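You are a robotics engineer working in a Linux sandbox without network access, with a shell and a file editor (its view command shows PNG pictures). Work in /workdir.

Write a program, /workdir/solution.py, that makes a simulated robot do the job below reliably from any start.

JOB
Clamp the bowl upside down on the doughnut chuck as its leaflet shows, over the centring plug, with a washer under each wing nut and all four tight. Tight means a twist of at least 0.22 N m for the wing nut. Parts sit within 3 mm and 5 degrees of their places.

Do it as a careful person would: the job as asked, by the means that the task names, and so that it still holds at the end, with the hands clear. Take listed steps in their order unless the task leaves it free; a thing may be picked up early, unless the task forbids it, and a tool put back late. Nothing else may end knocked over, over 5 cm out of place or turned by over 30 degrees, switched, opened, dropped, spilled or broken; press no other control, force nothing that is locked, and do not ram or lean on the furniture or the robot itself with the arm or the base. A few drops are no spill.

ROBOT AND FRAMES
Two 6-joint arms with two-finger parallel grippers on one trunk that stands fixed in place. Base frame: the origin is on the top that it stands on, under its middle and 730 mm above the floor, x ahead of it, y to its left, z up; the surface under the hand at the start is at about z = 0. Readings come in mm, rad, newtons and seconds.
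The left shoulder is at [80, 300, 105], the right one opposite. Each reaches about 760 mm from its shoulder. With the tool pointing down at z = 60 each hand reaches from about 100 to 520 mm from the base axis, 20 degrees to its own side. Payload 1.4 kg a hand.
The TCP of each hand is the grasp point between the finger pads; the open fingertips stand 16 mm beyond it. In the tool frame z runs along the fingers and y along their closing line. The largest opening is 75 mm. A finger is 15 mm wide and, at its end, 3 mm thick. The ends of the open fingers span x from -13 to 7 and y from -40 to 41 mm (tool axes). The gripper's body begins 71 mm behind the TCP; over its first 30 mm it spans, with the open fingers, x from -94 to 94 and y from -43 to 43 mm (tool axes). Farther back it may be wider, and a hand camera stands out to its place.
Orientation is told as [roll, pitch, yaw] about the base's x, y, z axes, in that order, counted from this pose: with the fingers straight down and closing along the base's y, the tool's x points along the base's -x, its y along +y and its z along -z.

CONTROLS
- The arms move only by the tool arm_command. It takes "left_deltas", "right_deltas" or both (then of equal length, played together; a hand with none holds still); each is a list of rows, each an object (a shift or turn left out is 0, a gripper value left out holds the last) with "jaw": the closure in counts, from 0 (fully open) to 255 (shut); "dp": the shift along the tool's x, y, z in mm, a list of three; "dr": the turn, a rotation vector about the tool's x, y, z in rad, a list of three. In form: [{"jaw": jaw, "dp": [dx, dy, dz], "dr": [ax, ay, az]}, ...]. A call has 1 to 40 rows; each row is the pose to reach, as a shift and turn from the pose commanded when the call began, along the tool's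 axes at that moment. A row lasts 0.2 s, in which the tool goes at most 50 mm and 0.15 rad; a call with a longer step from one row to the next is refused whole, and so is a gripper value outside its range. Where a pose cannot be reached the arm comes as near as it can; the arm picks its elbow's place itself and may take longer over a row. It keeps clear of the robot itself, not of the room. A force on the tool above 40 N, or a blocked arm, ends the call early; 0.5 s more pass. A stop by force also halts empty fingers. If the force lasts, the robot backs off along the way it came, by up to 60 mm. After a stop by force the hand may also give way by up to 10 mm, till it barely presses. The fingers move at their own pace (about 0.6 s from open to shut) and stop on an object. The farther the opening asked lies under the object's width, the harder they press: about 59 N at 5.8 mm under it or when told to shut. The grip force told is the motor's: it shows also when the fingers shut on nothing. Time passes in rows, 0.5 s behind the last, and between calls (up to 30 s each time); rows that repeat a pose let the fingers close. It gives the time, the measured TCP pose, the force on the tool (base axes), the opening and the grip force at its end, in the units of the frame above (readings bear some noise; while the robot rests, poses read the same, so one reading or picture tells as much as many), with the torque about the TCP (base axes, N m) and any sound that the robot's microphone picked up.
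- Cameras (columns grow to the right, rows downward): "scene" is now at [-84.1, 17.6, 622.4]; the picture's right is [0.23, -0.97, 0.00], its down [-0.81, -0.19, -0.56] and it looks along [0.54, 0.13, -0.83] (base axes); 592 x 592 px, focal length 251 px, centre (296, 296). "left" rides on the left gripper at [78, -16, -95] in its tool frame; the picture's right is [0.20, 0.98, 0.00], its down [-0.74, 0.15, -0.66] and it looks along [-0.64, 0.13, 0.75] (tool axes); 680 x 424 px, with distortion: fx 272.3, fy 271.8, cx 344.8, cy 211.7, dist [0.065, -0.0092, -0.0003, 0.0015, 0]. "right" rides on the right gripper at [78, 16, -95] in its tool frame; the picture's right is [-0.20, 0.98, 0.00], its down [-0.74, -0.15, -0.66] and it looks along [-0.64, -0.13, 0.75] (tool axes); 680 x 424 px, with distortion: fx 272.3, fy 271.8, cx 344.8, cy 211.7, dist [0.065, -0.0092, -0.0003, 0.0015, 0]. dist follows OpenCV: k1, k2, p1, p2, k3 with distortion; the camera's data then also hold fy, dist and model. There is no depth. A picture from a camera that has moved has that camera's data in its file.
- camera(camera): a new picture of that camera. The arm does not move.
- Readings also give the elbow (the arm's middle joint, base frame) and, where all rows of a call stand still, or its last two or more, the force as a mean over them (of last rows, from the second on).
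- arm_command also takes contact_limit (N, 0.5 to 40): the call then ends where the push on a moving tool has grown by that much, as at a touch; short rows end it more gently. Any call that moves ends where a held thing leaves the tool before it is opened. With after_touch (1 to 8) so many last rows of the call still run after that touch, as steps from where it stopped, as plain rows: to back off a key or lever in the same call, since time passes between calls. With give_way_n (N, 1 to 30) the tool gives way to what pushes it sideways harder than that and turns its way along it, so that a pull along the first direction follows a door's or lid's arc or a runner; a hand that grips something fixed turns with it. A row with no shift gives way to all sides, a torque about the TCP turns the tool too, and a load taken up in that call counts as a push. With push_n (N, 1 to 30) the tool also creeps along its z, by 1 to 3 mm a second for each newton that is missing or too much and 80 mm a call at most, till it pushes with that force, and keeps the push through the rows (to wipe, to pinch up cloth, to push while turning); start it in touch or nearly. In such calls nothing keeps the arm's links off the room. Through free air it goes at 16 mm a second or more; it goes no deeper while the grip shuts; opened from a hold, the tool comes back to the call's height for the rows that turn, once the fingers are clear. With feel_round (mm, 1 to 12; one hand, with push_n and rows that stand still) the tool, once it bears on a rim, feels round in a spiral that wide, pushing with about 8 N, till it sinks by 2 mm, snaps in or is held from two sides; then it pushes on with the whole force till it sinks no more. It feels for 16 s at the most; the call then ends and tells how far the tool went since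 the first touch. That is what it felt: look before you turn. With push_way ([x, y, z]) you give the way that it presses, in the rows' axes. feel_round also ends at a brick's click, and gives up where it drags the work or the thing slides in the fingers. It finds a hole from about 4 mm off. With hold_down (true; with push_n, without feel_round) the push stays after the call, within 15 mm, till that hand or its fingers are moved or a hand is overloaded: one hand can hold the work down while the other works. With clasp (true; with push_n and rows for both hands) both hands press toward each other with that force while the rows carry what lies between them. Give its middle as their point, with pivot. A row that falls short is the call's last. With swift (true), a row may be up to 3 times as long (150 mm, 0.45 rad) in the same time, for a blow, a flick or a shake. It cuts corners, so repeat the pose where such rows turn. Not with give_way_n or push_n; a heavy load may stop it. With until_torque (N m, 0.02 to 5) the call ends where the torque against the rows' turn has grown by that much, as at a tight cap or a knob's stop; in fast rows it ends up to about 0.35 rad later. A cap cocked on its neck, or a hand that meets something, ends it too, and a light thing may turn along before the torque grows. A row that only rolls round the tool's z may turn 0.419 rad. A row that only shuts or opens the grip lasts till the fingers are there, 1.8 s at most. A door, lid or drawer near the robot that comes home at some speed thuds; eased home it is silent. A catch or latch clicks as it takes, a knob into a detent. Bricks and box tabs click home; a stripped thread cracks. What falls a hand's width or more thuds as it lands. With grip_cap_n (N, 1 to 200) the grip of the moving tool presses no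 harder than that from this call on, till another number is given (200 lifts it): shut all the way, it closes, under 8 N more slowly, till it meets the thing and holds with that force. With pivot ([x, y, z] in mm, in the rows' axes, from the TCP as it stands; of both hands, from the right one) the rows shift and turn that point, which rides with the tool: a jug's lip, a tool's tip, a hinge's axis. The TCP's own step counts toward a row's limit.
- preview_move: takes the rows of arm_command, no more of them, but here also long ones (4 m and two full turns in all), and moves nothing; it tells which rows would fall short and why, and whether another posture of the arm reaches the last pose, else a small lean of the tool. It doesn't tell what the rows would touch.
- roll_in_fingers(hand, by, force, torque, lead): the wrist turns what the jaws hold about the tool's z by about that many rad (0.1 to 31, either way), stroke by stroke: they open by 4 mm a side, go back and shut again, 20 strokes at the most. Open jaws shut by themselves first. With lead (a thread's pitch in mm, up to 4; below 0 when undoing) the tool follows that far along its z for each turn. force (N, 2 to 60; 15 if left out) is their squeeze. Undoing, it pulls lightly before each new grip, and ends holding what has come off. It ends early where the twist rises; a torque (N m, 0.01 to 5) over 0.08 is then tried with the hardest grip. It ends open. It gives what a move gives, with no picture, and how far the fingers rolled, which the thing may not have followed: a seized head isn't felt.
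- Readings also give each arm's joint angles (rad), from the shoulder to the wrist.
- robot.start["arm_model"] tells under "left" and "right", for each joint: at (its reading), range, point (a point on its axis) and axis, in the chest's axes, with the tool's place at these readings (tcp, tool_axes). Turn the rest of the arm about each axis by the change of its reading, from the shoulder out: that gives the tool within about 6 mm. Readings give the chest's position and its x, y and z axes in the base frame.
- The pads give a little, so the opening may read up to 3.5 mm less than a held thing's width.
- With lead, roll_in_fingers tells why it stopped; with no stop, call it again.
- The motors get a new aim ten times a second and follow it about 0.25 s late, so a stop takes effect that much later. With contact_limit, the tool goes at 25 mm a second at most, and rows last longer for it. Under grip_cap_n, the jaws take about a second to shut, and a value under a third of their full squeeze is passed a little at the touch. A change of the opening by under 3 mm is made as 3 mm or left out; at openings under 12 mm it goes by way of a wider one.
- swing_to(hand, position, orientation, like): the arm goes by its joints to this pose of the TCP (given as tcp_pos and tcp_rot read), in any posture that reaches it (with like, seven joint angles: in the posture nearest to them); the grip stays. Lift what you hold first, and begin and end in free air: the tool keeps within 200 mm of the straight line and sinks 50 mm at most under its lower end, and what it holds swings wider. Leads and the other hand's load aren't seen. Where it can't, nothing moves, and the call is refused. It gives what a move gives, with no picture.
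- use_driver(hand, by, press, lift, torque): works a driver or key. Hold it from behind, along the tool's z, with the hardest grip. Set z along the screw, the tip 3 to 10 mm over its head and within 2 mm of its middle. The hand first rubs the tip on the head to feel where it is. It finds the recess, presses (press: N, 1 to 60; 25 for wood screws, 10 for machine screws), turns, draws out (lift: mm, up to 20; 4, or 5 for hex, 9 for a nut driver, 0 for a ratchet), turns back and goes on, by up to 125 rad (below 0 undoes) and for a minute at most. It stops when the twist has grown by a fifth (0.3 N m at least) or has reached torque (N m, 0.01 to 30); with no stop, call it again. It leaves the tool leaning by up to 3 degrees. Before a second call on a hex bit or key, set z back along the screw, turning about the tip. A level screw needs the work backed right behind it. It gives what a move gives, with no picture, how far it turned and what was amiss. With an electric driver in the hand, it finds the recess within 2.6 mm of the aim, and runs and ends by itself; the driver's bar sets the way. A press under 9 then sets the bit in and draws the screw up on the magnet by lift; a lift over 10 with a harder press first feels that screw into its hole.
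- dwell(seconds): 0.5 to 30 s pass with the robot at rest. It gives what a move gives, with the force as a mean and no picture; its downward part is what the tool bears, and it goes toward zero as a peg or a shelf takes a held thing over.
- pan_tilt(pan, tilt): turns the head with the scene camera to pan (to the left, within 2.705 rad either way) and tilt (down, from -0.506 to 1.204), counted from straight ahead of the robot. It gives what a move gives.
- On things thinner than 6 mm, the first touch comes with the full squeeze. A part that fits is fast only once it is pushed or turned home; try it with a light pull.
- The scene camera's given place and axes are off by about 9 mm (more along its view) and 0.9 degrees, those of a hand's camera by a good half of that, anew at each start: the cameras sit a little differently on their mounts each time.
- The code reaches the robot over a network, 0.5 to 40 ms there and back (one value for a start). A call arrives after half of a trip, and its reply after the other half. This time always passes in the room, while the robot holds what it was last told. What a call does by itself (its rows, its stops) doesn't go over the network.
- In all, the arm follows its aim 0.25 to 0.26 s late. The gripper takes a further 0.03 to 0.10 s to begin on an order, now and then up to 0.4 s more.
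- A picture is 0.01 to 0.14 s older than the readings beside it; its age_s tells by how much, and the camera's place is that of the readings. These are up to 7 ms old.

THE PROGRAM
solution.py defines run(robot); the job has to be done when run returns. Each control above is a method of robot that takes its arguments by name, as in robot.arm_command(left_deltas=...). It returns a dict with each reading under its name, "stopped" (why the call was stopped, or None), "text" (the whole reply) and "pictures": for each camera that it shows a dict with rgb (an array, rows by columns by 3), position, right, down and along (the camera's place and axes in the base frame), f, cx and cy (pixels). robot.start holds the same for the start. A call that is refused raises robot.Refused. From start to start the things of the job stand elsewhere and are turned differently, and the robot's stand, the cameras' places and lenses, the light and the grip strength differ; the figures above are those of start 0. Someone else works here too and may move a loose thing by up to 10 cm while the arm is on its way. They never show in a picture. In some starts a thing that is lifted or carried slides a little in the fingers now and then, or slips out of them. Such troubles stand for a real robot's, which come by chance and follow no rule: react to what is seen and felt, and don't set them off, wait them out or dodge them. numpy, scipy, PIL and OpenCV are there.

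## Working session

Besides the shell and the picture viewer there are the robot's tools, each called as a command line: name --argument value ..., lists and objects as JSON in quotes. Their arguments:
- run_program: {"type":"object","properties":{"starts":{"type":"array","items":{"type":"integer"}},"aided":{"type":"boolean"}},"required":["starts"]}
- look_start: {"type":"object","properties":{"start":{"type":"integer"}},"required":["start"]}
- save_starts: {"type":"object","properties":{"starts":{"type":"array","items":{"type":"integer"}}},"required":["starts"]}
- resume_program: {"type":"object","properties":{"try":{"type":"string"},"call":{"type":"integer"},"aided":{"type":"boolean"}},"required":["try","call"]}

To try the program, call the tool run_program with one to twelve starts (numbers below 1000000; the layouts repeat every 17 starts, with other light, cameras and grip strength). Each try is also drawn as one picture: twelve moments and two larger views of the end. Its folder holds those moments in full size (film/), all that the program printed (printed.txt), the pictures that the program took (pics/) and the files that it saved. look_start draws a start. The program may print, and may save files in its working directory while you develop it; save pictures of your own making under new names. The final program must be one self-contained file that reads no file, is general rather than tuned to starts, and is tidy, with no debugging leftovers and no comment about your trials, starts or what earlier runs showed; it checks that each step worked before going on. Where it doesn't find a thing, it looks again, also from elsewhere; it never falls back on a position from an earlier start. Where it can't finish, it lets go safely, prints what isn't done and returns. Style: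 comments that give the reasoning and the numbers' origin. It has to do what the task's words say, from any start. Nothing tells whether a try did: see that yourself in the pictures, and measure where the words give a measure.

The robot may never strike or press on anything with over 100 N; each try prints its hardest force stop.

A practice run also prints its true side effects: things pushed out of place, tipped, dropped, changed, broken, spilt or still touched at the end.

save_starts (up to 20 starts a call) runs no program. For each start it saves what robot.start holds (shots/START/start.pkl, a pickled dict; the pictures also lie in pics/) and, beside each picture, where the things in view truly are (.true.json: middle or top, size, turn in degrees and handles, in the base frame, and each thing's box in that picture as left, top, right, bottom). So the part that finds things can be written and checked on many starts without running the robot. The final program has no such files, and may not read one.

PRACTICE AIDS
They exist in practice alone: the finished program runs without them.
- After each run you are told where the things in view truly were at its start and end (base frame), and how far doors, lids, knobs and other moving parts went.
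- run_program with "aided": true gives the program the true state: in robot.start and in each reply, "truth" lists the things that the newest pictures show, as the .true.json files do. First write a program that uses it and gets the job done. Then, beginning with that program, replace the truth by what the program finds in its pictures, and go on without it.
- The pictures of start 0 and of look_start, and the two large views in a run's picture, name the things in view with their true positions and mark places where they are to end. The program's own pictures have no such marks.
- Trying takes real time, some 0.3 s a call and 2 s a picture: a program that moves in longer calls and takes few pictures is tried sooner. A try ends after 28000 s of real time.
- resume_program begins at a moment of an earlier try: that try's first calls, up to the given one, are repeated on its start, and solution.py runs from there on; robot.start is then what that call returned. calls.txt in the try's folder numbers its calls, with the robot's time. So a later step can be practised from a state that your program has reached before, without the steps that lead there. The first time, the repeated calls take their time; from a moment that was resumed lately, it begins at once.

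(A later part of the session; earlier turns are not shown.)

```bash
cd /workdir; ls; wc -l src/*.py; cat src/n_nuts.py
```

```text
__pycache__
arr.py
build.py
cal.py
cal3.pkl
calall.py
data
dev.py
dev_far.py
dev_full.py
dev_lim.py
dev_nuts.py
dm.py
e1.py
e2.py
e3.py
e4.py
ed.py
exp.py
exp_drag.py
exp_flick.py
exp_flick_closed.py
exp_nut.py
exp_rub.py
exp_spin.py
ext.py
fitk.py
geo.py
harness.py
kin.py
layouts.py
lib.py
lib_v0.py
lib_v1.py
mont.py
padsearch.py
pics
pk.py
runs
sfit.py
sfm.py
shapefit.py
shots
slips.py
sm.py
solution.py
solution_fallback1.py
src
src_v0
src_v1
src_v2
src_v3
src_v4
src_v5
src_v6
start0
sv.py
t1.py
t10.py
t11.py
t12.py
t13.py
t14.py
t15.py
t16.py
t17.py
t18.py
t19.py
t2.py
t20.py
t21.py
t22.out
t22.py
t23.py
t24.py
t25.py
t26.py
t27.py
t28.py
t29.py
t3.py
t30.py
t31.py
t32.py
t33.py
t34.py
t35.py
t36.py
t4.py
t40.py
t41.py
t42.py
t43.py
t44.py
t45.py
t46.py
t47.py
t48.py
t49.py
t5.py
t50.py
t51.py
t52.py
t53.py
t54.py
t55.py
t56.py
t57.py
t58.py
t59.py
t6.py
t60.py
t61.py
t62.py
t63.py
t64.py
t65.py
t66.py
t67.py
t68.py
t7.py
t8.py
t9.py
truthlib.py
view
vis.py
why.py
why2.py
   195 src/a_base.py
   115 src/b_shapes.py
   133 src/c_space.py
   205 src/d_arm.py
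   131 src/e_parts.py
   143 src/f_bench.py
   175 src/g_sight.py
   122 src/h_calib.py
   130 src/i_look.py
   253 src/j_survey.py
   206 src/k_plan.py
   186 src/l_hands.py
   137 src/m_job.py
   332 src/n_nuts.py
    57 src/o_run.py
  2520 total


# ---------------------------------------------------------------- the nuts

OVER_NUTS = OVER_STUDS + 12
# The job asks for 0.22 N m. The wrist's own friction reads as 0.1, so this is about 0.4 on the nut.
TIGHT = 0.5
# A nut can be held with the hand turned on by so many strides from the grip across the wing tips. From 5 to 7
# the pads lie on the boss, and at 7 a wing lies on a pad as well, so that nothing can slip. At 8 and 9 the
# closing fingers push the nut on until it lies as at 7, which is rough for a nut that is nearly tight.
# These are the costs, in strides.
HOLDS = np.tile([14, np.inf, np.inf, np.inf, np.inf, 7, 5, 0, 9, 12, np.inf, np.inf], 2)
PUSHED = np.maximum(np.arange(24) % 12 - 7, 0)
SLIPS = np.tile([0, 0, 0, 0, 0, 2, 1, 0, 0, 0, 0, 0], 2)  # strides for which pads on the boss slip round a tight nut
# The opening that takes in the wings at each turn. Less than the widest is used only where there is no room for that.
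WINGS_ACROSS = SPAN * np.abs(np.cos(STRIDE * np.arange(24))) + 14
OPENINGS = (GRIPS[NUT].opening, 34)
FLICKED = 20 * DEG  # where a flick leaves a wing, counted from the hand's heading
SHOVE = 30.0        # less a seventh for the joints' friction, and on a wing 12 mm from the axis, this is 0.31 N m
SHOVED = 8.0        # how far past the axis a shove goes; beyond that the fingers slide off the wing

# A push on the wings with the shut fingertips: the tool's poses over the nut's foot, with the hand heading along x,
# the force by which each is led, and the poses between which it stays, whether it meets a wing or not.
Flick = collections.namedtuple("Flick", "poses forces bounds")


def steep_flick(lean):
    """It pushes a nut on by half a turn, first across its near side, then along its left.

    The wing slips off after about 16 mm, but its 0.05 N m bend the soft arm by 25 mm or more, less so along
    the fingers, and each push goes on beyond that.
    """
    across, along = 43 + 14 * np.sin(lean * DEG) ** 2, 19 + 24 * np.cos(lean * DEG)
    way = [(8, 12, 17), (-10, -21, 17), (-10, -21, 4), (-10, -21, 0), *np.linspace((-10, -21, 0), (-10, across - 20, 0), 5),
           (-7, across - 9, 0), (-2, across, 0), (-2, across, 0), (-20, 30, 0), (-21, 16, 0), (-19, 16, 0),
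           (-8, 16, 0), (8, 16, 0), (along, 7, 4)]
    poses = shift(*np.transpose(way)) @ shift(-13 * np.cos(lean * DEG), 0, 9) @ pinch(lean, 0)
    return Flick(poses, np.zeros((len(way), 3)), poses[[3, 10, -5, -2, -1]])


def poking(lean, roll):
    """The tool's pose when the shut fingers' end, so far as it lies at a wing's height, has its right front at the origin.

    Rolled about the fingers, a hand that leans far has its camera beside it, clear of the ring.
    """
    T = pointing(0, lean * DEG) @ rot(Z, roll * DEG)
    end = apply(T, np.linspace(FINGERTIPS[:2], FINGERTIPS[2:], 13).reshape(-1, 3))
    end = end[end[:, Z] < end[:, Z].min() + 10.6]
    return shift(-end[:, X].max(), -end[:, Y].min(), 9 - end[:, Z].min()) @ T


def flat_flick(lean, roll):
    """The same for a far stud. The fingers slide off the wing halfway along, so a third push draws it round the far side.

    The rows hold x, y, z and the force along x and y. A force lifts fingers that meet nothing, so it sets in late.
    """
    way = np.array([(12, -3, 12, 0, 0), (6, -7, 19, 0, 0), (-10, -32, 17, 0, 0), (-10, -32, 4, 0, 0), (-10, -32, 0, 0, 0),
                    (-10, -19, 0, 0, 1), (-10, -13, 0, 0, 3), (-10, -5, 0, 0, 4.5), (-10, 3, 0, 0, 5), (-8, 5, 0, 0, 5), (-8, 5, 0, 0, 5),
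                    (-20, 23, 0, 0, 0), (-22, 6, 0, 0, 0), (-20, 6, 0, 0, 0), (-15, 9, 0, 0, 0), (-8, 9, 0, 0, 0), (-3, 9, 0, 0, 0),
                    (2, 9, 0, 1.5, 0), (7, 9, 0, 2.5, -0.5), (11, 8, 0, 3, -1), (13, 7, 0, 3, -1.5), (13, 7, 0, 3, -1.5),
                    (8, 8, 14, 0, 0), (-6, 10, 14, 0, 0), (-8, 10, 2, 0, 0), (-4, 10, 0, 0, 0), (5, 10, 0, 0, 0), (10, 9, 0, 0.5, -0.5),
                    (13, 6, 0, 1, -2), (15, 2, 0, 1, -4), (16, -5, 0, 0.5, -4.5), (16, -5, 0, 0.5, -4.5)])
    bounds = [(-10, -32, 0), (-10, 40, 0), (-22, 6, 0), (16, 2, 0), (10, -32, 5)]
    return Flick(shift(*way[:, :3].T) @ poking(lean, roll), np.pad(way[:, 3:], [(0, 0), (0, 1)]),
                 shift(*np.transpose(bounds)) @ poking(lean, roll))


FLAT_POKES = list(itertools.product(range(46, 71, 4), (-60, 60, 75)))
FLICKS = [steep_flick(lean) for lean in LEANS if 10 < lean < 45] + [flat_flick(*poke) for poke in FLAT_POKES]
POKES = np.array([poking(*poke) for poke in FLAT_POKES + [(lean, 0) for lean in LEANS if lean > 45]])


def screwed(pose, angle):
    """A nut's pose after so many rad clockwise."""
    return pose @ rot(Z, -angle) @ shift(z=-PITCH * angle / (2 * np.pi))


class Clamping(Job):
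    """Starts the nuts, spins them down with a fingertip, and tightens them stroke by stroke."""

    def nut_on(self, at):
        for nut in self.all_of(NUT):
            if np.linalg.norm((place(inv(self.chuck.pose) @ nut.pose) - at)[:2]) < 5 and nut.pose[Z, 3] > HOME[NUT] - 5:
                nut.done = True
                return nut
        return None

    def on_stud(self, at, pose):
        """The pose on that stud's axis with the same height and heading."""
        return shift(*apply(self.chuck.pose, [at])[0, :2], pose[Z, 3]) @ rot(Z, heading(pose[:3, X]))

    def turn(self, arm, pose, angle, **options):
        """Turn the tool about a nut's axis, and return the nut's pose after that."""
        way = screwed(pose, np.linspace(0, angle, int(abs(angle) / 0.13) + 2)[1:])
        arm.follow(arm.posture(way @ inv(arm.hold)), point=place(arm.hold), **options)
        return way[-1]

    def start_nut(self, at):
        """Set a nut on a stud and turn it under a light push, until a pull shows that the thread has taken it."""
        arm = self.take(NUT, at)
        for attempt in range(5):
            target = self.aim(arm, at)
            costs = self.table(NUT, Stop(shift(z=RELEASE[NUT]) @ target @ FINELY_ROUND, 6, 0), inv(arm.hold)[None])
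            angle = STRIDE * np.clip(free_strides(costs)[self.number(arm), 1, 0] / 3, 1.5, 6)
            try:
                self.lower(arm, target, STUD_TOP - 5)
                self.rub(arm, target, (0.5 + 0.2 * attempt, 0.15))
                pose = shift(z=self.height(arm, target) - 1) @ target
                pose = self.turn(arm, pose, angle, force=-PRESS * UP)
                # A loose nut follows this pull by 8 mm or more; on the thread, the wrist gives 3 at most.
                height = self.height(arm, target)
                arm.follow(arm.posture(shift(z=5) @ arm.pose), force=4 * UP, point=place(arm.hold))
                if self.height(arm, target) < height + 5:
                    arm.glide(pose @ inv(arm.hold), stride=3)
                    break
            except Setback:
                # It may be on the thread by now, so it must not be carried off. A look will tell.
                pose = self.on_stud(at, arm.pose @ arm.hold)
                break
            arm.glide(shift(z=14) @ pose @ inv(arm.hold))
        else:
            raise Setback("the wing nut does not take the thread")
        self.let_go(arm, GRIPS[NUT].opening, OVER_NUTS - pose[Z, 3])
        nut = self.enter(NUT, pose, (1, 1, 2, 0.02, 0.02, 0.15))
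        self.look(arm)
        if not self.check(nut):
            raise Setback("the wing nut has not stayed on its stud")

    def spin(self, nut, at, halves):
        """Flick a nut on by so many half turns."""
        foot, headings = shift(*place(self.on_stud(at, nut.pose))), FINELY_ROUND[::2]
        tools = shift(z=-PITCH * halves / 2) @ foot @ headings[:, None, None] @ np.array([flick.bounds for flick in FLICKS])
        costs = [self.costs(arm, tools, 17, 0, nut).max(axis=-1) + parked(arm) for arm in self.arms.values()]
        if np.isinf(costs).all():
            raise Setback("no hand can spin the wing nut")
        number, turn, k = np.unravel_index(np.argmin(costs), np.shape(costs))
        arm, foot, flick = list(self.arms.values())[number], foot @ headings[turn], FLICKS[k]
        self.approach(arm, foot @ flick.bounds[0], 20, 0)
        foot = shift(*self.misjudged(self.look(arm), place(foot))) @ foot
        # One flick in five misses, and at times all do, so only a look can tell how far the nut has got.
        doubt = np.hypot(self.calibration.doubt(nut, Z), 0.3 + 0.25 * halves)
        self.revise(nut, self.on_stud(at, shift(z=-0.4 * PITCH * halves) @ foot @ rot(Z, FLICKED)), (0.5, 0.5, doubt, 0.01, 0.01, 0.7))
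        forces = flick.forces @ foot[:3, :3].T
        for done in range(halves):
            way = arm.posture(shift(z=-0.4 * PITCH * done) @ foot @ flick.poses)
            arm.follow(way[:-3], force=forces[:-3], point=(0, 0, TIP))
            with contextlib.suppress(Stopped):
                arm.follow(way[-3:], force=forces[-3:], point=(0, 0, TIP), contact_limit=25)
        arm.follow(way[0])
        self.approach(arm, foot @ flick.bounds[0], 20)
        self.look(arm)

    def way_to_shove(self, nut, pose):
        """The arm, its tool's first pose, the nut's foot as the hand heads, the wing's angle there, and the force per newton ahead.

        The arm bears a hard push only in the one direction in which it is stiff, so that has to be nearly square to the wing.
        """
        wings = np.tile(np.arange(70, 151, 5), 2) * DEG
        feet = pose @ rot(Z, np.repeat([0, np.pi], len(wings) // 2) - wings)
        lines, backs = np.maximum(SPAN / 2 * np.sin(wings) - 5, 7), SPAN / 2 * np.minimum(np.cos(wings), 0) - 7
        starts, ends = ((feet @ shift(x, lines))[:, None] @ POKES for x in (backs, SHOVED))
        options = []
        for arm in self.arms.values():
            costs = self.costs(arm, starts, 17, 0, nut) + self.costs(arm, ends, 17, 0, nut) + 8 * np.abs(wings[:, None] - 100 * DEG)
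            for k, poke in np.argwhere(np.isfinite(costs)):
                J, way = jacobian(arm.side, arm.posture(ends[k, poke]), (0, 0, TIP))[:3], feet[k, :3, X]
                per_mm = np.linalg.solve(J / STIFFNESS @ J.T, 1e3 * way)
                force = per_mm / (per_mm @ way)
                # A command that leads by more than 85 mm ends the call as blocked.
                if SHOVE / (per_mm @ way) < 70:
                    options.append((costs[k, poke] + 25 * np.sum((force - way) ** 2), arm, starts[k, poke], feet[k], wings[k], force))
        if not options:
            raise Setback("no hand can turn the wing nut on")
        return min(options, key=lambda option: option[0])[1:]

    def shove(self, nut, at):
        """Push a wing on along the shut fingers, harder as it resists. Returns how far it went and whether it is tight."""
        pose, tips = self.on_stud(at, nut.pose), (0, 0, TIP)
        arm, start, foot, wing, force = self.way_to_shove(nut, pose)
        way, (back, line, _) = foot[:3, X], apply(inv(foot) @ start, FINGERTIPS).T
        self.approach(arm, start, 17, 0)
        start = shift(*self.misjudged(self.look(arm), place(pose))) @ start
        arm.glide(start, stride=6)
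        arm.settle(start, tips, within=1.5, height=1.5, angle=0.03, tries=4)
        gone, aside, push, stays = 0.0, 0.0, 0.0, False
        try:
            while back.max() + gone < SHOVED and not (stays and push >= SHOVE):
                push += 5 * stays
                arm.follow(arm.posture(shift(*(gone + 3) * way) @ start), force=push * force, point=tips)
                before, (gone, aside, _) = gone, (apply(arm.pose, [tips]) - apply(start, [tips]))[0] @ foot[:3, :3]
                stays = gone < before + 2
            tight = stays and push >= SHOVE
        except Stopped:
            # The robot stops at a reading of 40 N, of which the joints' friction makes up to 15 in this direction.
            tight = push >= 25
        arm.follow(arm.posture(shift(*(gone - 5) * way) @ start))
        self.rise(arm, 17)
        # The wrist bends by 0.1 mm a newton more than its readings tell.
        angle = max(wing - np.arctan2(line.min() + aside, back.max() + gone - 0.1 * push), 0)
        self.revise(nut, screwed(pose, angle), (0.5, 0.5, 0.5, 0.01, 0.01, 0.3))
        self.look(arm)
        return angle, tight and line.min() + aside > 10

    def ways_to_turn(self, nut, pose, opening):
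        """Costs, free strides and merits of holding a nut, each by arm, turn of the hand and lean."""
        costs = np.array([self.costs(arm, pose @ ROUND[:, None] @ FROM_ABOVE, OVER_NUTS - pose[Z, 3], opening, nut)
                          for arm in self.arms.values()])
        strides = free_strides(costs)
        costs[:, WINGS_ACROSS > opening] = np.inf
        merits = np.minimum(strides + PUSHED[:, None], 12) - costs - HOLDS[:, None]
        return costs, strides, np.where(strides > SLIPS[:, None], merits, -np.inf)

    def reach_nut(self, nut, at, opening):
        """Bring open fingers round a nut from above. Returns the arm, the nut's pose as it meets it, and the way to hold it."""
        for _ in range(3):
            pose = self.on_stud(at, nut.pose)
            merits = self.ways_to_turn(nut, pose, opening)[2]
            if np.isinf(merits.max()):
                raise Setback("the wing nut does not lie as expected")
            number, turn, lean = np.unravel_index(np.argmax(merits), merits.shape)
            arm = list(self.arms.values())[number]
            self.approach(arm, pose @ ROUND[turn] @ FROM_ABOVE[lean], OVER_NUTS - pose[Z, 3], opening)
            shot = self.look(arm)
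            if abs(heading((inv(pose) @ nut.pose)[:3, X])) < 0.12:
                break
        pose = shift(*self.misjudged(shot, place(pose)) + (nut.pose - pose)[Z, 3] * UP) @ pose
        arm.hold = inv(ROUND[turn] @ FROM_ABOVE[lean])
        arm.glide(pose @ inv(arm.hold), stride=6)
        arm.settle(pose @ inv(arm.hold), (0, 0, TIP), within=1.5, height=1.5, angle=0.03, tries=3)
        return arm, pose, turn, lean

    def swing_back(self, arm, nut, pose, turn, lean):
        """Turn the open fingers back for the next stroke, unless coming anew from above gains much. Returns the hand's new turn."""
        costs, _, merits = self.ways_to_turn(nut, pose, arm.opening)
        turns = (turn - np.arange(16)) % 24
        free = np.cumprod(np.isfinite(costs[self.number(arm), turns[1:], lean]))
        options = np.where(np.r_[1, free], merits[self.number(arm), turns, lean], -np.inf)
        back = np.argmax(options)
        if options[back] <= merits.max() - 4:
            return None
        self.turn(arm, pose, -back * STRIDE)
        return turns[back]

    def stroke(self, arm, pose, angle):
        """Turn a nut that is held. Returns its pose, how far it went and whether it is tight."""
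        # Against a tight nut the twist grows by 0.06 N m a degree, and by a third of that as a nut comes to bear.
        done, step = 0.0, 4 * DEG
        while done < angle - 1e-6:
            step = min(step, angle - done)
            pose, done = self.turn(arm, pose, step), done + step
            if arm.width < BOSS - 3:
                raise Setback("the fingers have slipped off the wing nut")
            # Both measures are noisy, and the joints' lag reads a little higher than the motors' torque.
            twist = min(arm.twist, -arm.exerted(place(arm.hold))[3] - 0.07)
            if twist > TIGHT or arm.twist > 2 * TIGHT:
                return pose, done, True
            step = min(2 * step, 20 * DEG) if twist < 0.2 else 4 * DEG
        return pose, done, False

    def wind(self, nut, at, opening, angle=np.pi):
        """Take hold of a nut and turn it, stroke after stroke. Returns how far it went and whether it is tight."""
        arm, pose, turn, lean = self.reach_nut(nut, at, opening)
        start, doubt, done = pose, 1.0, 0.0
        try:
            while turn is not None:
                strides = self.ways_to_turn(nut, pose, opening)[1][self.number(arm), turn, lean]
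                width = arm.shut(55)
                if width < BOSS - 3 or (width > SPAN - 3) != (turn % 12 == 0):
                    raise Setback(f"the fingers closed to {width:.0f} mm on the wing nut")
                pose, done, turn = screwed(pose, PUSHED[turn] * STRIDE), done + PUSHED[turn] * STRIDE, turn - PUSHED[turn]
                arm.hold = inv(ROUND[turn] @ FROM_ABOVE[lean])
                pose, part, tight = self.stroke(arm, pose, np.clip(angle - done, 0.05, max(strides, 1) * STRIDE))
                arm.open(opening)
                if tight:
                    # Under that twist the wrist gives, and pads on the boss slip until a wing catches.
                    lost = 0.08 + STRIDE * SLIPS[turn]
                    pose, part = screwed(pose, -lost), part - lost
                done += part
                turn = None if tight or done > angle - 1e-6 else self.swing_back(arm, nut, pose, turn, lean)
            doubt = 0.4 if BOSS + 4 < width < SPAN - 3 or LEANS[lean] > 45 else 0.15
        finally:
            self.revise(nut, self.on_stud(at, nut.pose @ inv(start) @ pose), (0.5, 0.5, 0.4 + doubt / 2, 0.01, 0.01, doubt))
        self.rise(arm, OVER_NUTS - pose[Z, 3])
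        self.look(arm)
        return done, tight

    def run_down(self, at):
        """Put a nut on a stud and spin it down to just over its washer. The ring rocks on the bowl, so none may go first."""
        if self.nut_on(at) is None:
            self.look_in_place(NUT, at)
        for count in range(10):
            if self.nut_on(at) is None:
                self.start_nut(at)
            nut = self.nut_on(at)
            # Its height hardly shows from above, so it may take looks from more sides.
            for sights in (1, 2, 3):
                if nut is None or ((sights == 1 or self.calibration.doubt(nut, Z) > 0.8) and not self.check(nut, sights)):
                    raise Setback("the wing nut is not on its stud")
            # It may meet its washer early where the opposite nut has tipped the ring.
            left = nut.pose[Z, 3] - HOME[NUT]
            if left < 0.8 + 0.2 * count:
                return
            self.spin(nut, at, int(np.clip(2 * (left - 0.2) / PITCH, 1, 12)))
        raise Setback("the wing nut does not go down")

    def fit_nuts(self):
        """The stud that is hardest to get at comes first, while no other nut stands in the hand's way."""
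        for at in sorted(STUDS, key=lambda at: -self.goal_costs(NUT, at).min()):
            self.persist(self.run_down, at)

    def pull_up(self, at):
        """Turn a nut on by half a turn at most. Returns how far it went and whether it is tight."""
        if self.nut_on(at) is None:
            self.run_down(at)
        nut = self.nut_on(at)
        if not self.check(nut, max(len(nut.sights) + (self.calibration.doubt(nut, ABOUT_Z) > 0.2), 1)):
            raise Setback("the wing nut is not on its stud")
        for opening in OPENINGS:
            if self.ways_to_turn(nut, self.on_stud(at, nut.pose), opening)[2].max() > -np.inf:
                return self.wind(nut, at, opening)
        # At the edge of the arms' reach there are headings at which no hand can hold it.
        return self.shove(nut, at)

    def tighten(self):
        """Crosswise and a little at a time, until a whole round finds every nut tight already."""
        firm = 0
        for at in [STUDS[k] for k in (0, 2, 1, 3)] * 20:
            angle, tight = self.persist(self.pull_up, at)
            firm = firm + 1 if tight and angle < 20 * DEG else int(tight)
            if firm == 4:
                return
        raise Setback("the wing nuts do not get tight")
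```

```bash
cd /workdir; cat t68.py; cat t59.py; cat harness.py; cat dev_full.py
```

```text
from harness import *
j=restore('runs/071_start56/st/fail.pkl')
for a in j.arms.values(): a.unlucky=[]
nut=[t for t in j.all_of(NUT) if t.pose[2,3]>80][0]; at=[a for a in STUDS if j.nut_on(a) is nut][0]; print(place(nut.pose))
foot=shift(*place(nut.pose)[:2],94); H=FINELY_ROUND
def show(name,F):
    tools=foot@H[:,None]@F.bounds
    for a in j.arms.values():
        c=j.costs(a,tools,17,0,nut); ok=np.isfinite(c).all(1)
        best=np.isfinite(c).sum(1).max()
        if best>=3: print(name,a.side,'ok at',[-5*int(h)%360 for h in np.flatnonzero(ok)],c.max(1).min().round(1),'' if ok.any() else [(-5*int(h)%360,np.isfinite(c[h]).astype(int).tolist()) for h in np.flatnonzero(np.isfinite(c).sum(1)==best)][:4])
for l in LEANS: show(f'steep {l}',steep_flick(l))
for l in range(46,76,4):
    for r in (-75,-60,-30,0,30,60,75): show(f'flat {l} {r}',flat_flick(l,r))
from harness import *
import time
j=restore('runs/063_start49/st/0758.pkl'); C=j.chuck.pose
t=time.time(); print([j.goal_costs(NUT,at).min().round(1) for at in STUDS],time.time()-t)
for at in STUDS:
    c=j.goal_costs(NUT,at); a,p,g=np.unravel_index(c.argmin(),c.shape); print(a,p,g,'lean',round(180-tilt_of(GRIPS[NUT].grasps[g])/DEG),'turn',5*free_strides(j.table(NUT,j.goal(NUT,at)))[a,p,g])
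for at in STUDS:
    if j.nut_on(at) is None: j.enter(NUT,C@shift(at[0],at[1],94)@rot(Z,.7),(1,1,1,.1,.1,.1))
for k,at in enumerate(STUDS):
    nut=j.nut_on(at); foot=shift(*place(j.on_stud(at,nut.pose))[:2],94); H=FINELY_ROUND[::2]; t=time.time()
    tools=foot@H[:,None,None]@np.array([f.bounds for f in FLICKS]); c=np.array([j.costs(a,tools,17,0,nut).max(-1) for a in j.arms.values()])
    a,h,f=np.unravel_index(c.argmin(),c.shape); print(k,'flick options',np.isfinite(c).sum(),a,-10*h%360,f<4 or FLAT_POKES[f-4],c.min().round(1),round(time.time()-t,1))
    if k>1:
      for yaw in range(0,180,15):
        pose=foot@rot(Z,yaw*DEG); nut.pose=pose; t=time.time()
        w=[j.ways_to_turn(nut,pose,o)[2].max().round(1) for o in OPENINGS]
        try: arm,start,f,wing,force=j.way_to_shove(nut,pose); s=f'{arm.side} head {heading(f[:3,0])/DEG:.0f} lean {180-tilt_of(start)/DEG:.0f} wing {wing/DEG:.0f} F {(force@f[:3,:3]).round(2)}'
        except Setback: s=None
        print('  ',yaw,w,s,round(time.time()-t,1))
"""Development wrapper: counts calls, checkpoints state, draws fits, compares with the truth."""
import types,sys,os,time,pickle,io,traceback; sys.path.insert(0,'/workdir')
import lib; from vis import *
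cv2.setNumThreads(1)
NAMED={k:v for k,v in vars(lib).items() if isinstance(v,Kind)}
class Rec:
    def __init__(s,robot,n=0): s._r=robot;s.start=robot.start;s.n=n;s.last=robot.start;s.Refused=robot.Refused;s.truth=[];s.pic=None;s.t=0
    def __getattr__(s,name):
        if name.startswith('_'): raise AttributeError
        def f(**k):
            if s.n>LIMIT: raise SystemError('too many calls')
            r=getattr(s._r,name)(**k);s.n+=1;s.t=r.get('time_s',s.t)
            if 'left_tcp_pos' in r: s.last=r
            if name=='camera': s.pic=r['pictures'][k['camera']];s.truth=r.get('truth',[])
            x=[l for l in r['text'].split('\n') if l and not l.startswith(('left_','right_','chest','head','time_s','stops so')) and 'joints allow' not in l]
            if name!='camera' and x: log('  >',x,r.get('left_joint angles'),r.get('right_joint angles'))
            return r
        return f
RB=None; QUIET=False; LIMIT=1500
def log(*a):
    with open('log.txt','a') as f: print(RB.n if RB else '',*a,file=f)
def say(*a): log(*a); print(RB.n,*a)
class Pk(pickle.Pickler):
    def persistent_id(s,o):
        if isinstance(o,Rec): return 'robot'
        if isinstance(o,Kind): return next(k for k,v in NAMED.items() if v is o)
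        if o is FLAT: return 'FLAT'
def save(job,path):
    with open(path,'wb') as f: Pk(f).dump(job)
def restore(path,robot=None):
    class U(pickle.Unpickler):
        def persistent_load(s,i): return robot if i=='robot' else getattr(lib,i)
    j=U(open(path,'rb')).load()
    for a in getattr(j,'arms',{}).values(): a.__dict__.setdefault('adrift',False)
    return j
def centre(t): return apply(t.pose,[[0,0,next((h for k,h in KINDS.values() if k is t.kind),0)]])[0]
def versus(t,truth):
    c=[u for u in truth if KINDS.get(u['name'],(0,))[0] is t.kind]
    if not c: return None
    u=min(c,key=lambda u:np.linalg.norm(centre(t)-u['centre'])); return centre(t)-u['centre'],u
def wrapm(cls,name,before=None,after=None):
    f=getattr(cls,name)
    def g(s,*a,**k):
        if before: before(s,*a,**k)
        r=f(s,*a,**k)
        if after: after(s,r,*a,**k)
        return r
    setattr(cls,name,g)
def hook(robot,n=0):
    global RB; RB=Rec(robot,n); os.makedirs('st',exist_ok=True)
    def shot_before(s,arm=None): s._state=None
    def looked(s,shot,arm=None):
        im=bgr(RB.pic,2)
        for t in s.things:
            if t in shot.fits: draw(im,shot.view,t.kind,shot.fits[t].pose,s.blockers(shot,t),sc=2,n=300)
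            elif t.misses: draw(im,shot.view,t.kind,inv(s.camera(shot))@t.pose,s.blockers(shot,t),(0,0,255),sc=2,n=100)
        cv2.imwrite(f'st/{RB.n:04d}.jpg',im[::-1,::-1] if arm else im,[1,80])
        log('look',shot.eye.name,*[f'{t.kind.name[:5]} {f.merit:.2f}' for t,f in shot.fits.items()],'| miss',*[t.kind.name[:5] for t in s.things if t.misses])
    wrapm(Survey,'look',after=looked)
    def preshoot(s,arm=None): pickle.dump(None,io.BytesIO()); save(s,'st/tmp.pkl')
    def shotdone(s,shot,arm=None): os.rename('st/tmp.pkl',f'st/{RB.n:04d}.pkl'); pickle.dump((pack(RB.pic),RB.truth),open(f'st/{RB.n:04d}.pic','wb'))
    wrapm(Lookout,'shoot',preshoot,shotdone)
    wrapm(Survey,'adopt',after=lambda s,t,shot,kind,fit:log('adopt',kind.name,f'{fit.merit:.2f}',centre(t)))
    wrapm(Survey,'lose',before=lambda s,t:say('lose',t.kind.name,centre(t)))
    wrapm(Survey,'find',before=lambda s,k:log('find',k.name))
    wrapm(Survey,'search_further',before=lambda s,k:log('search',k.name))
    wrapm(Survey,'look_closely',before=lambda s,k,p,*a:log('close look',k.name,place(p)))
    def P(T): return f'{place(T)} lean {180-tilt_of(T)/DEG:.0f}'
    def planned(s,leg,things,g): say('plan rake',leg.kind.name,leg.move) if isinstance(leg,Rake) else say('plan push',leg.arm.side,leg.thing.kind.name,P(leg.thing.pose@leg.start),P(leg.thing.pose@leg.end),leg.move) if isinstance(leg,Push) else log('plan',leg.arm.side,leg.thing.kind.name,P(leg.thing.pose@leg.take@leg.grasp),'w',leg.width,'->',None if leg.put is None else (P(leg.put@leg.grasp),f'tilt {tilt_of(leg.put)/DEG:.0f}'))
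    wrapm(Planner,'plan',after=planned)
    wrapm(Hands,'push',after=lambda s,r,leg:say('pushed',[centre(t)-centre(leg.thing) for t in s.all_of(leg.thing.kind)[-1:]]))
    wrapm(Hands,'rake',before=lambda s,leg:setattr(s,'_c',centre(s.all_of(leg.kind)[0])),after=lambda s,r,leg:(say('raked',s._c,[centre(t)-s._c for t in s.all_of(leg.kind)]),mark(s,'raked')))
    wrapm(Arm,'shut',after=lambda a,r,f:log('shut',r,a.squeeze,P(a.pose)))
    wrapm(Arm,'settle',before=lambda a,*x,**k:setattr(a,'_n',RB.n),after=lambda a,r,*x,**k:log(f'settle {r:.2f} in {RB.n-a._n}'))
    def inhand(s,shot,arm):
        d=gap(arm._h,arm.hold); u=types.SimpleNamespace(kind=arm.held,pose=arm.pose@arm.hold); v=versus(u,RB.truth)
        log('in hand',d[:3],d[3:]/DEG,'vs truth',v and v[0]); path=f'st/{RB.n:04d}.jpg'; im=np.ascontiguousarray(cv2.imread(path)[::-1,::-1])
        draw(im,shot.view,arm.held,inv(shot.eye.on_tool(arm.errors))@arm.hold,shot.robot[:1],(255,255,0),2,300); cv2.imwrite(path,im[::-1,::-1],[1,80])
    wrapm(Hands,'look_in_hand',before=lambda s,a:setattr(a,'_h',a.hold.copy()),after=inhand)
    wrapm(Job,'lower',after=lambda s,r,a,t,h:log(f'lower to {h} stays {s.height(a,t)-h:.1f}',a.exerted(place(a.hold))))
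    wrapm(Job,'rub',after=lambda s,r,a,t,w:log('rub',w,place(inv(t)@a.pose@a.hold)-TOUCH[a.held]*UP))
    def seated(s,r,kind,at=0):
        t=s.things[-1]; v=versus(t,RB.truth); say('seated',kind.name,place(inv(s.chuck.pose)@t.pose),f'tilt {tilt_of(t.pose)/DEG:.1f}',v and (v[0],v[1]['tilt']))
    wrapm(Job,'seat',after=seated)
    def driven(s,r,at):
        n=s.nut_on(at); v=n and versus(n,RB.truth); (log if QUIET else say)('drive',STUDS.index(at),f"{r[0]/DEG:.0f}",r[1],n and f'z {n.pose[2,3]:.1f} yaw {heading(n.pose[:3,0])/DEG:.0f} seen {len(n.sights)}',v and (v[1]['centre'][2],v[1]['yaw']))
    wrapm(Clamping,"pull_up",after=driven)
    def spun(s,r,n,at,halves):
        v=versus(n,RB.truth); a=next(a for a in s.arms.values() if not parked(a)); (log if QUIET else say)('spin',STUDS.index(at),halves,r,a.side,f'lean {180-tilt_of(a.pose)/DEG:.0f} z {n._z:.1f} -> {n.guess[2,3]:.1f} {n.pose[2,3]:.1f} yaw {heading(n.guess[:3,0])/DEG:.0f} {heading(n.pose[:3,0])/DEG:.0f} seen {len(n.sights)}',v and (v[1]['centre'][2],v[1]['yaw']))
    wrapm(Clamping,'spin',before=lambda s,n,*a:setattr(n,'_z',n.pose[2,3]),after=spun)
    def shoved(s,r,n,at): v=versus(n,RB.truth); say('shove',STUDS.index(at),f'{r[0]/DEG:.0f}',r[1],f'yaw {n._h:.0f} -> {heading(n.pose[:3,0])/DEG:.0f} seen {len(n.sights)}',v and (v[1]['centre'][2],v[1]['yaw']))
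    wrapm(Clamping,'shove',before=lambda s,n,at:(setattr(n,'_h',heading(n.pose[:3,0])/DEG),mark(s,'shove')),after=shoved)
    def followed(a,r,*x,**k):
        if sys._getframe(2).f_code.co_name in('shove','rake'): log('  push',np.round(k.get('force',0),1),'read',a.force,'exerted',a.exerted((0,0,TIP)).round(1),'tip',apply(a.pose,[(0,0,TIP)])[0].round(1),P(a.pose))
    wrapm(Arm,'follow',after=followed)
    wrapm(Clamping,'turn',after=lambda s,r,a,p,angle,**k:log(f'  turn {angle/DEG:.0f} twist {a.twist:.2f} {-a.exerted(place(a.hold))[3]:.2f} z {place(a.pose@a.hold)[2]:.1f}',P(a.pose)))
    wrapm(Clamping,'stroke',after=lambda s,r,a,p,angle:log(f'stroke {a.side} {angle/DEG:.0f} -> {r[1]/DEG:.0f} z {r[0][2,3]:.1f} twist {a.twist:.2f} {-a.exerted(place(a.hold))[3]:.2f} w {a.width}'))
    wrapm(Clamping,'reach_nut',after=lambda s,r,*a:log('reach',r[0].side,'turn',r[2],'lean',LEANS[r[3]]))
    return RB
class Replay:
    """Stands in for the robot at a stored shot."""
    def __init__(s,run,n): s.pic,s.truth=pickle.load(open(f'/workdir/runs/{run}/st/{n:04d}.pic','rb')); s.pic=unpack(s.pic)
    def camera(s,camera): return {'pictures':{camera:s.pic}}
def at_shot(run,n):
    r=Replay(run,n); j=restore(f'/workdir/runs/{run}/st/{n:04d}.pkl',r); out=[a for a in j.arms.values() if not parked(a)]
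    return j,(out[0] if out and r.pic['rgb'].shape[0]!=592 else None),r
def mark(j,tag=''): save(j,f'st/mark{RB.n}.pkl'); say('MARK',tag,f'robot {RB.t:.0f}s')
def go(j,first=0,last=99):
    """Runs the job's steps with a mark after each."""
    for k,(name,*step) in list(enumerate(j.steps()))[first:last]:
        t=time.process_time()
        try: j.persist(*step)
        except Exception: say('FAILED',k,name,traceback.format_exc()[-500:]); save(j,'st/fail.pkl'); return False
        save(j,f'st/mark{RB.n}.pkl'); log('MARK next',k+1,'after',name,f'robot {RB.t:.0f}s cpu {time.process_time()-t:.0f}s')
    say(f'FINISHED robot {RB.t:.0f}s cpu {time.process_time():.0f}s'); return True
def resume(robot,run,n):
    rb=hook(robot,n); j=restore(f'/workdir/runs/{run}/st/mark{n}.pkl',rb); l,r=j.arms.values(); l.other,r.other=r,l; return j
_init=Setback.__init__
NSET=[0,99]
def _si(s,*a):
    _init(s,*a); RB and say('SETBACK',str(a[0])[:90]); NSET[0]+=1
    if NSET[0]>NSET[1]: raise SystemError('too many setbacks')
Setback.__init__=_si
PLAYS=[]
def _pb(a,postures,*x,**k): a._b=(a.q.copy(),a.aim.copy())
def _pa(a,r,postures,*x,**k):
    if RB: pickle.dump((RB.n,a.side,*a._b,np.array(postures)[-2:],a.aim.copy(),a.q.copy(),a.strain(a.q),sys._getframe(2).f_code.co_name),open('plays.pkl','ab'))
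wrapm(Arm,'play',_pb,_pa)
def plays(run):
    f=open(f'/workdir/runs/{run}/plays.pkl','rb'); out=[]
    while f.peek(1): out.append(pickle.load(f))
    return out
import sys; sys.path.insert(0,'/workdir')
from harness import *
import harness; harness.QUIET=True; harness.LIMIT=2200; harness.NSET[1]=16
def run(robot): go(Worker(hook(robot)))
```

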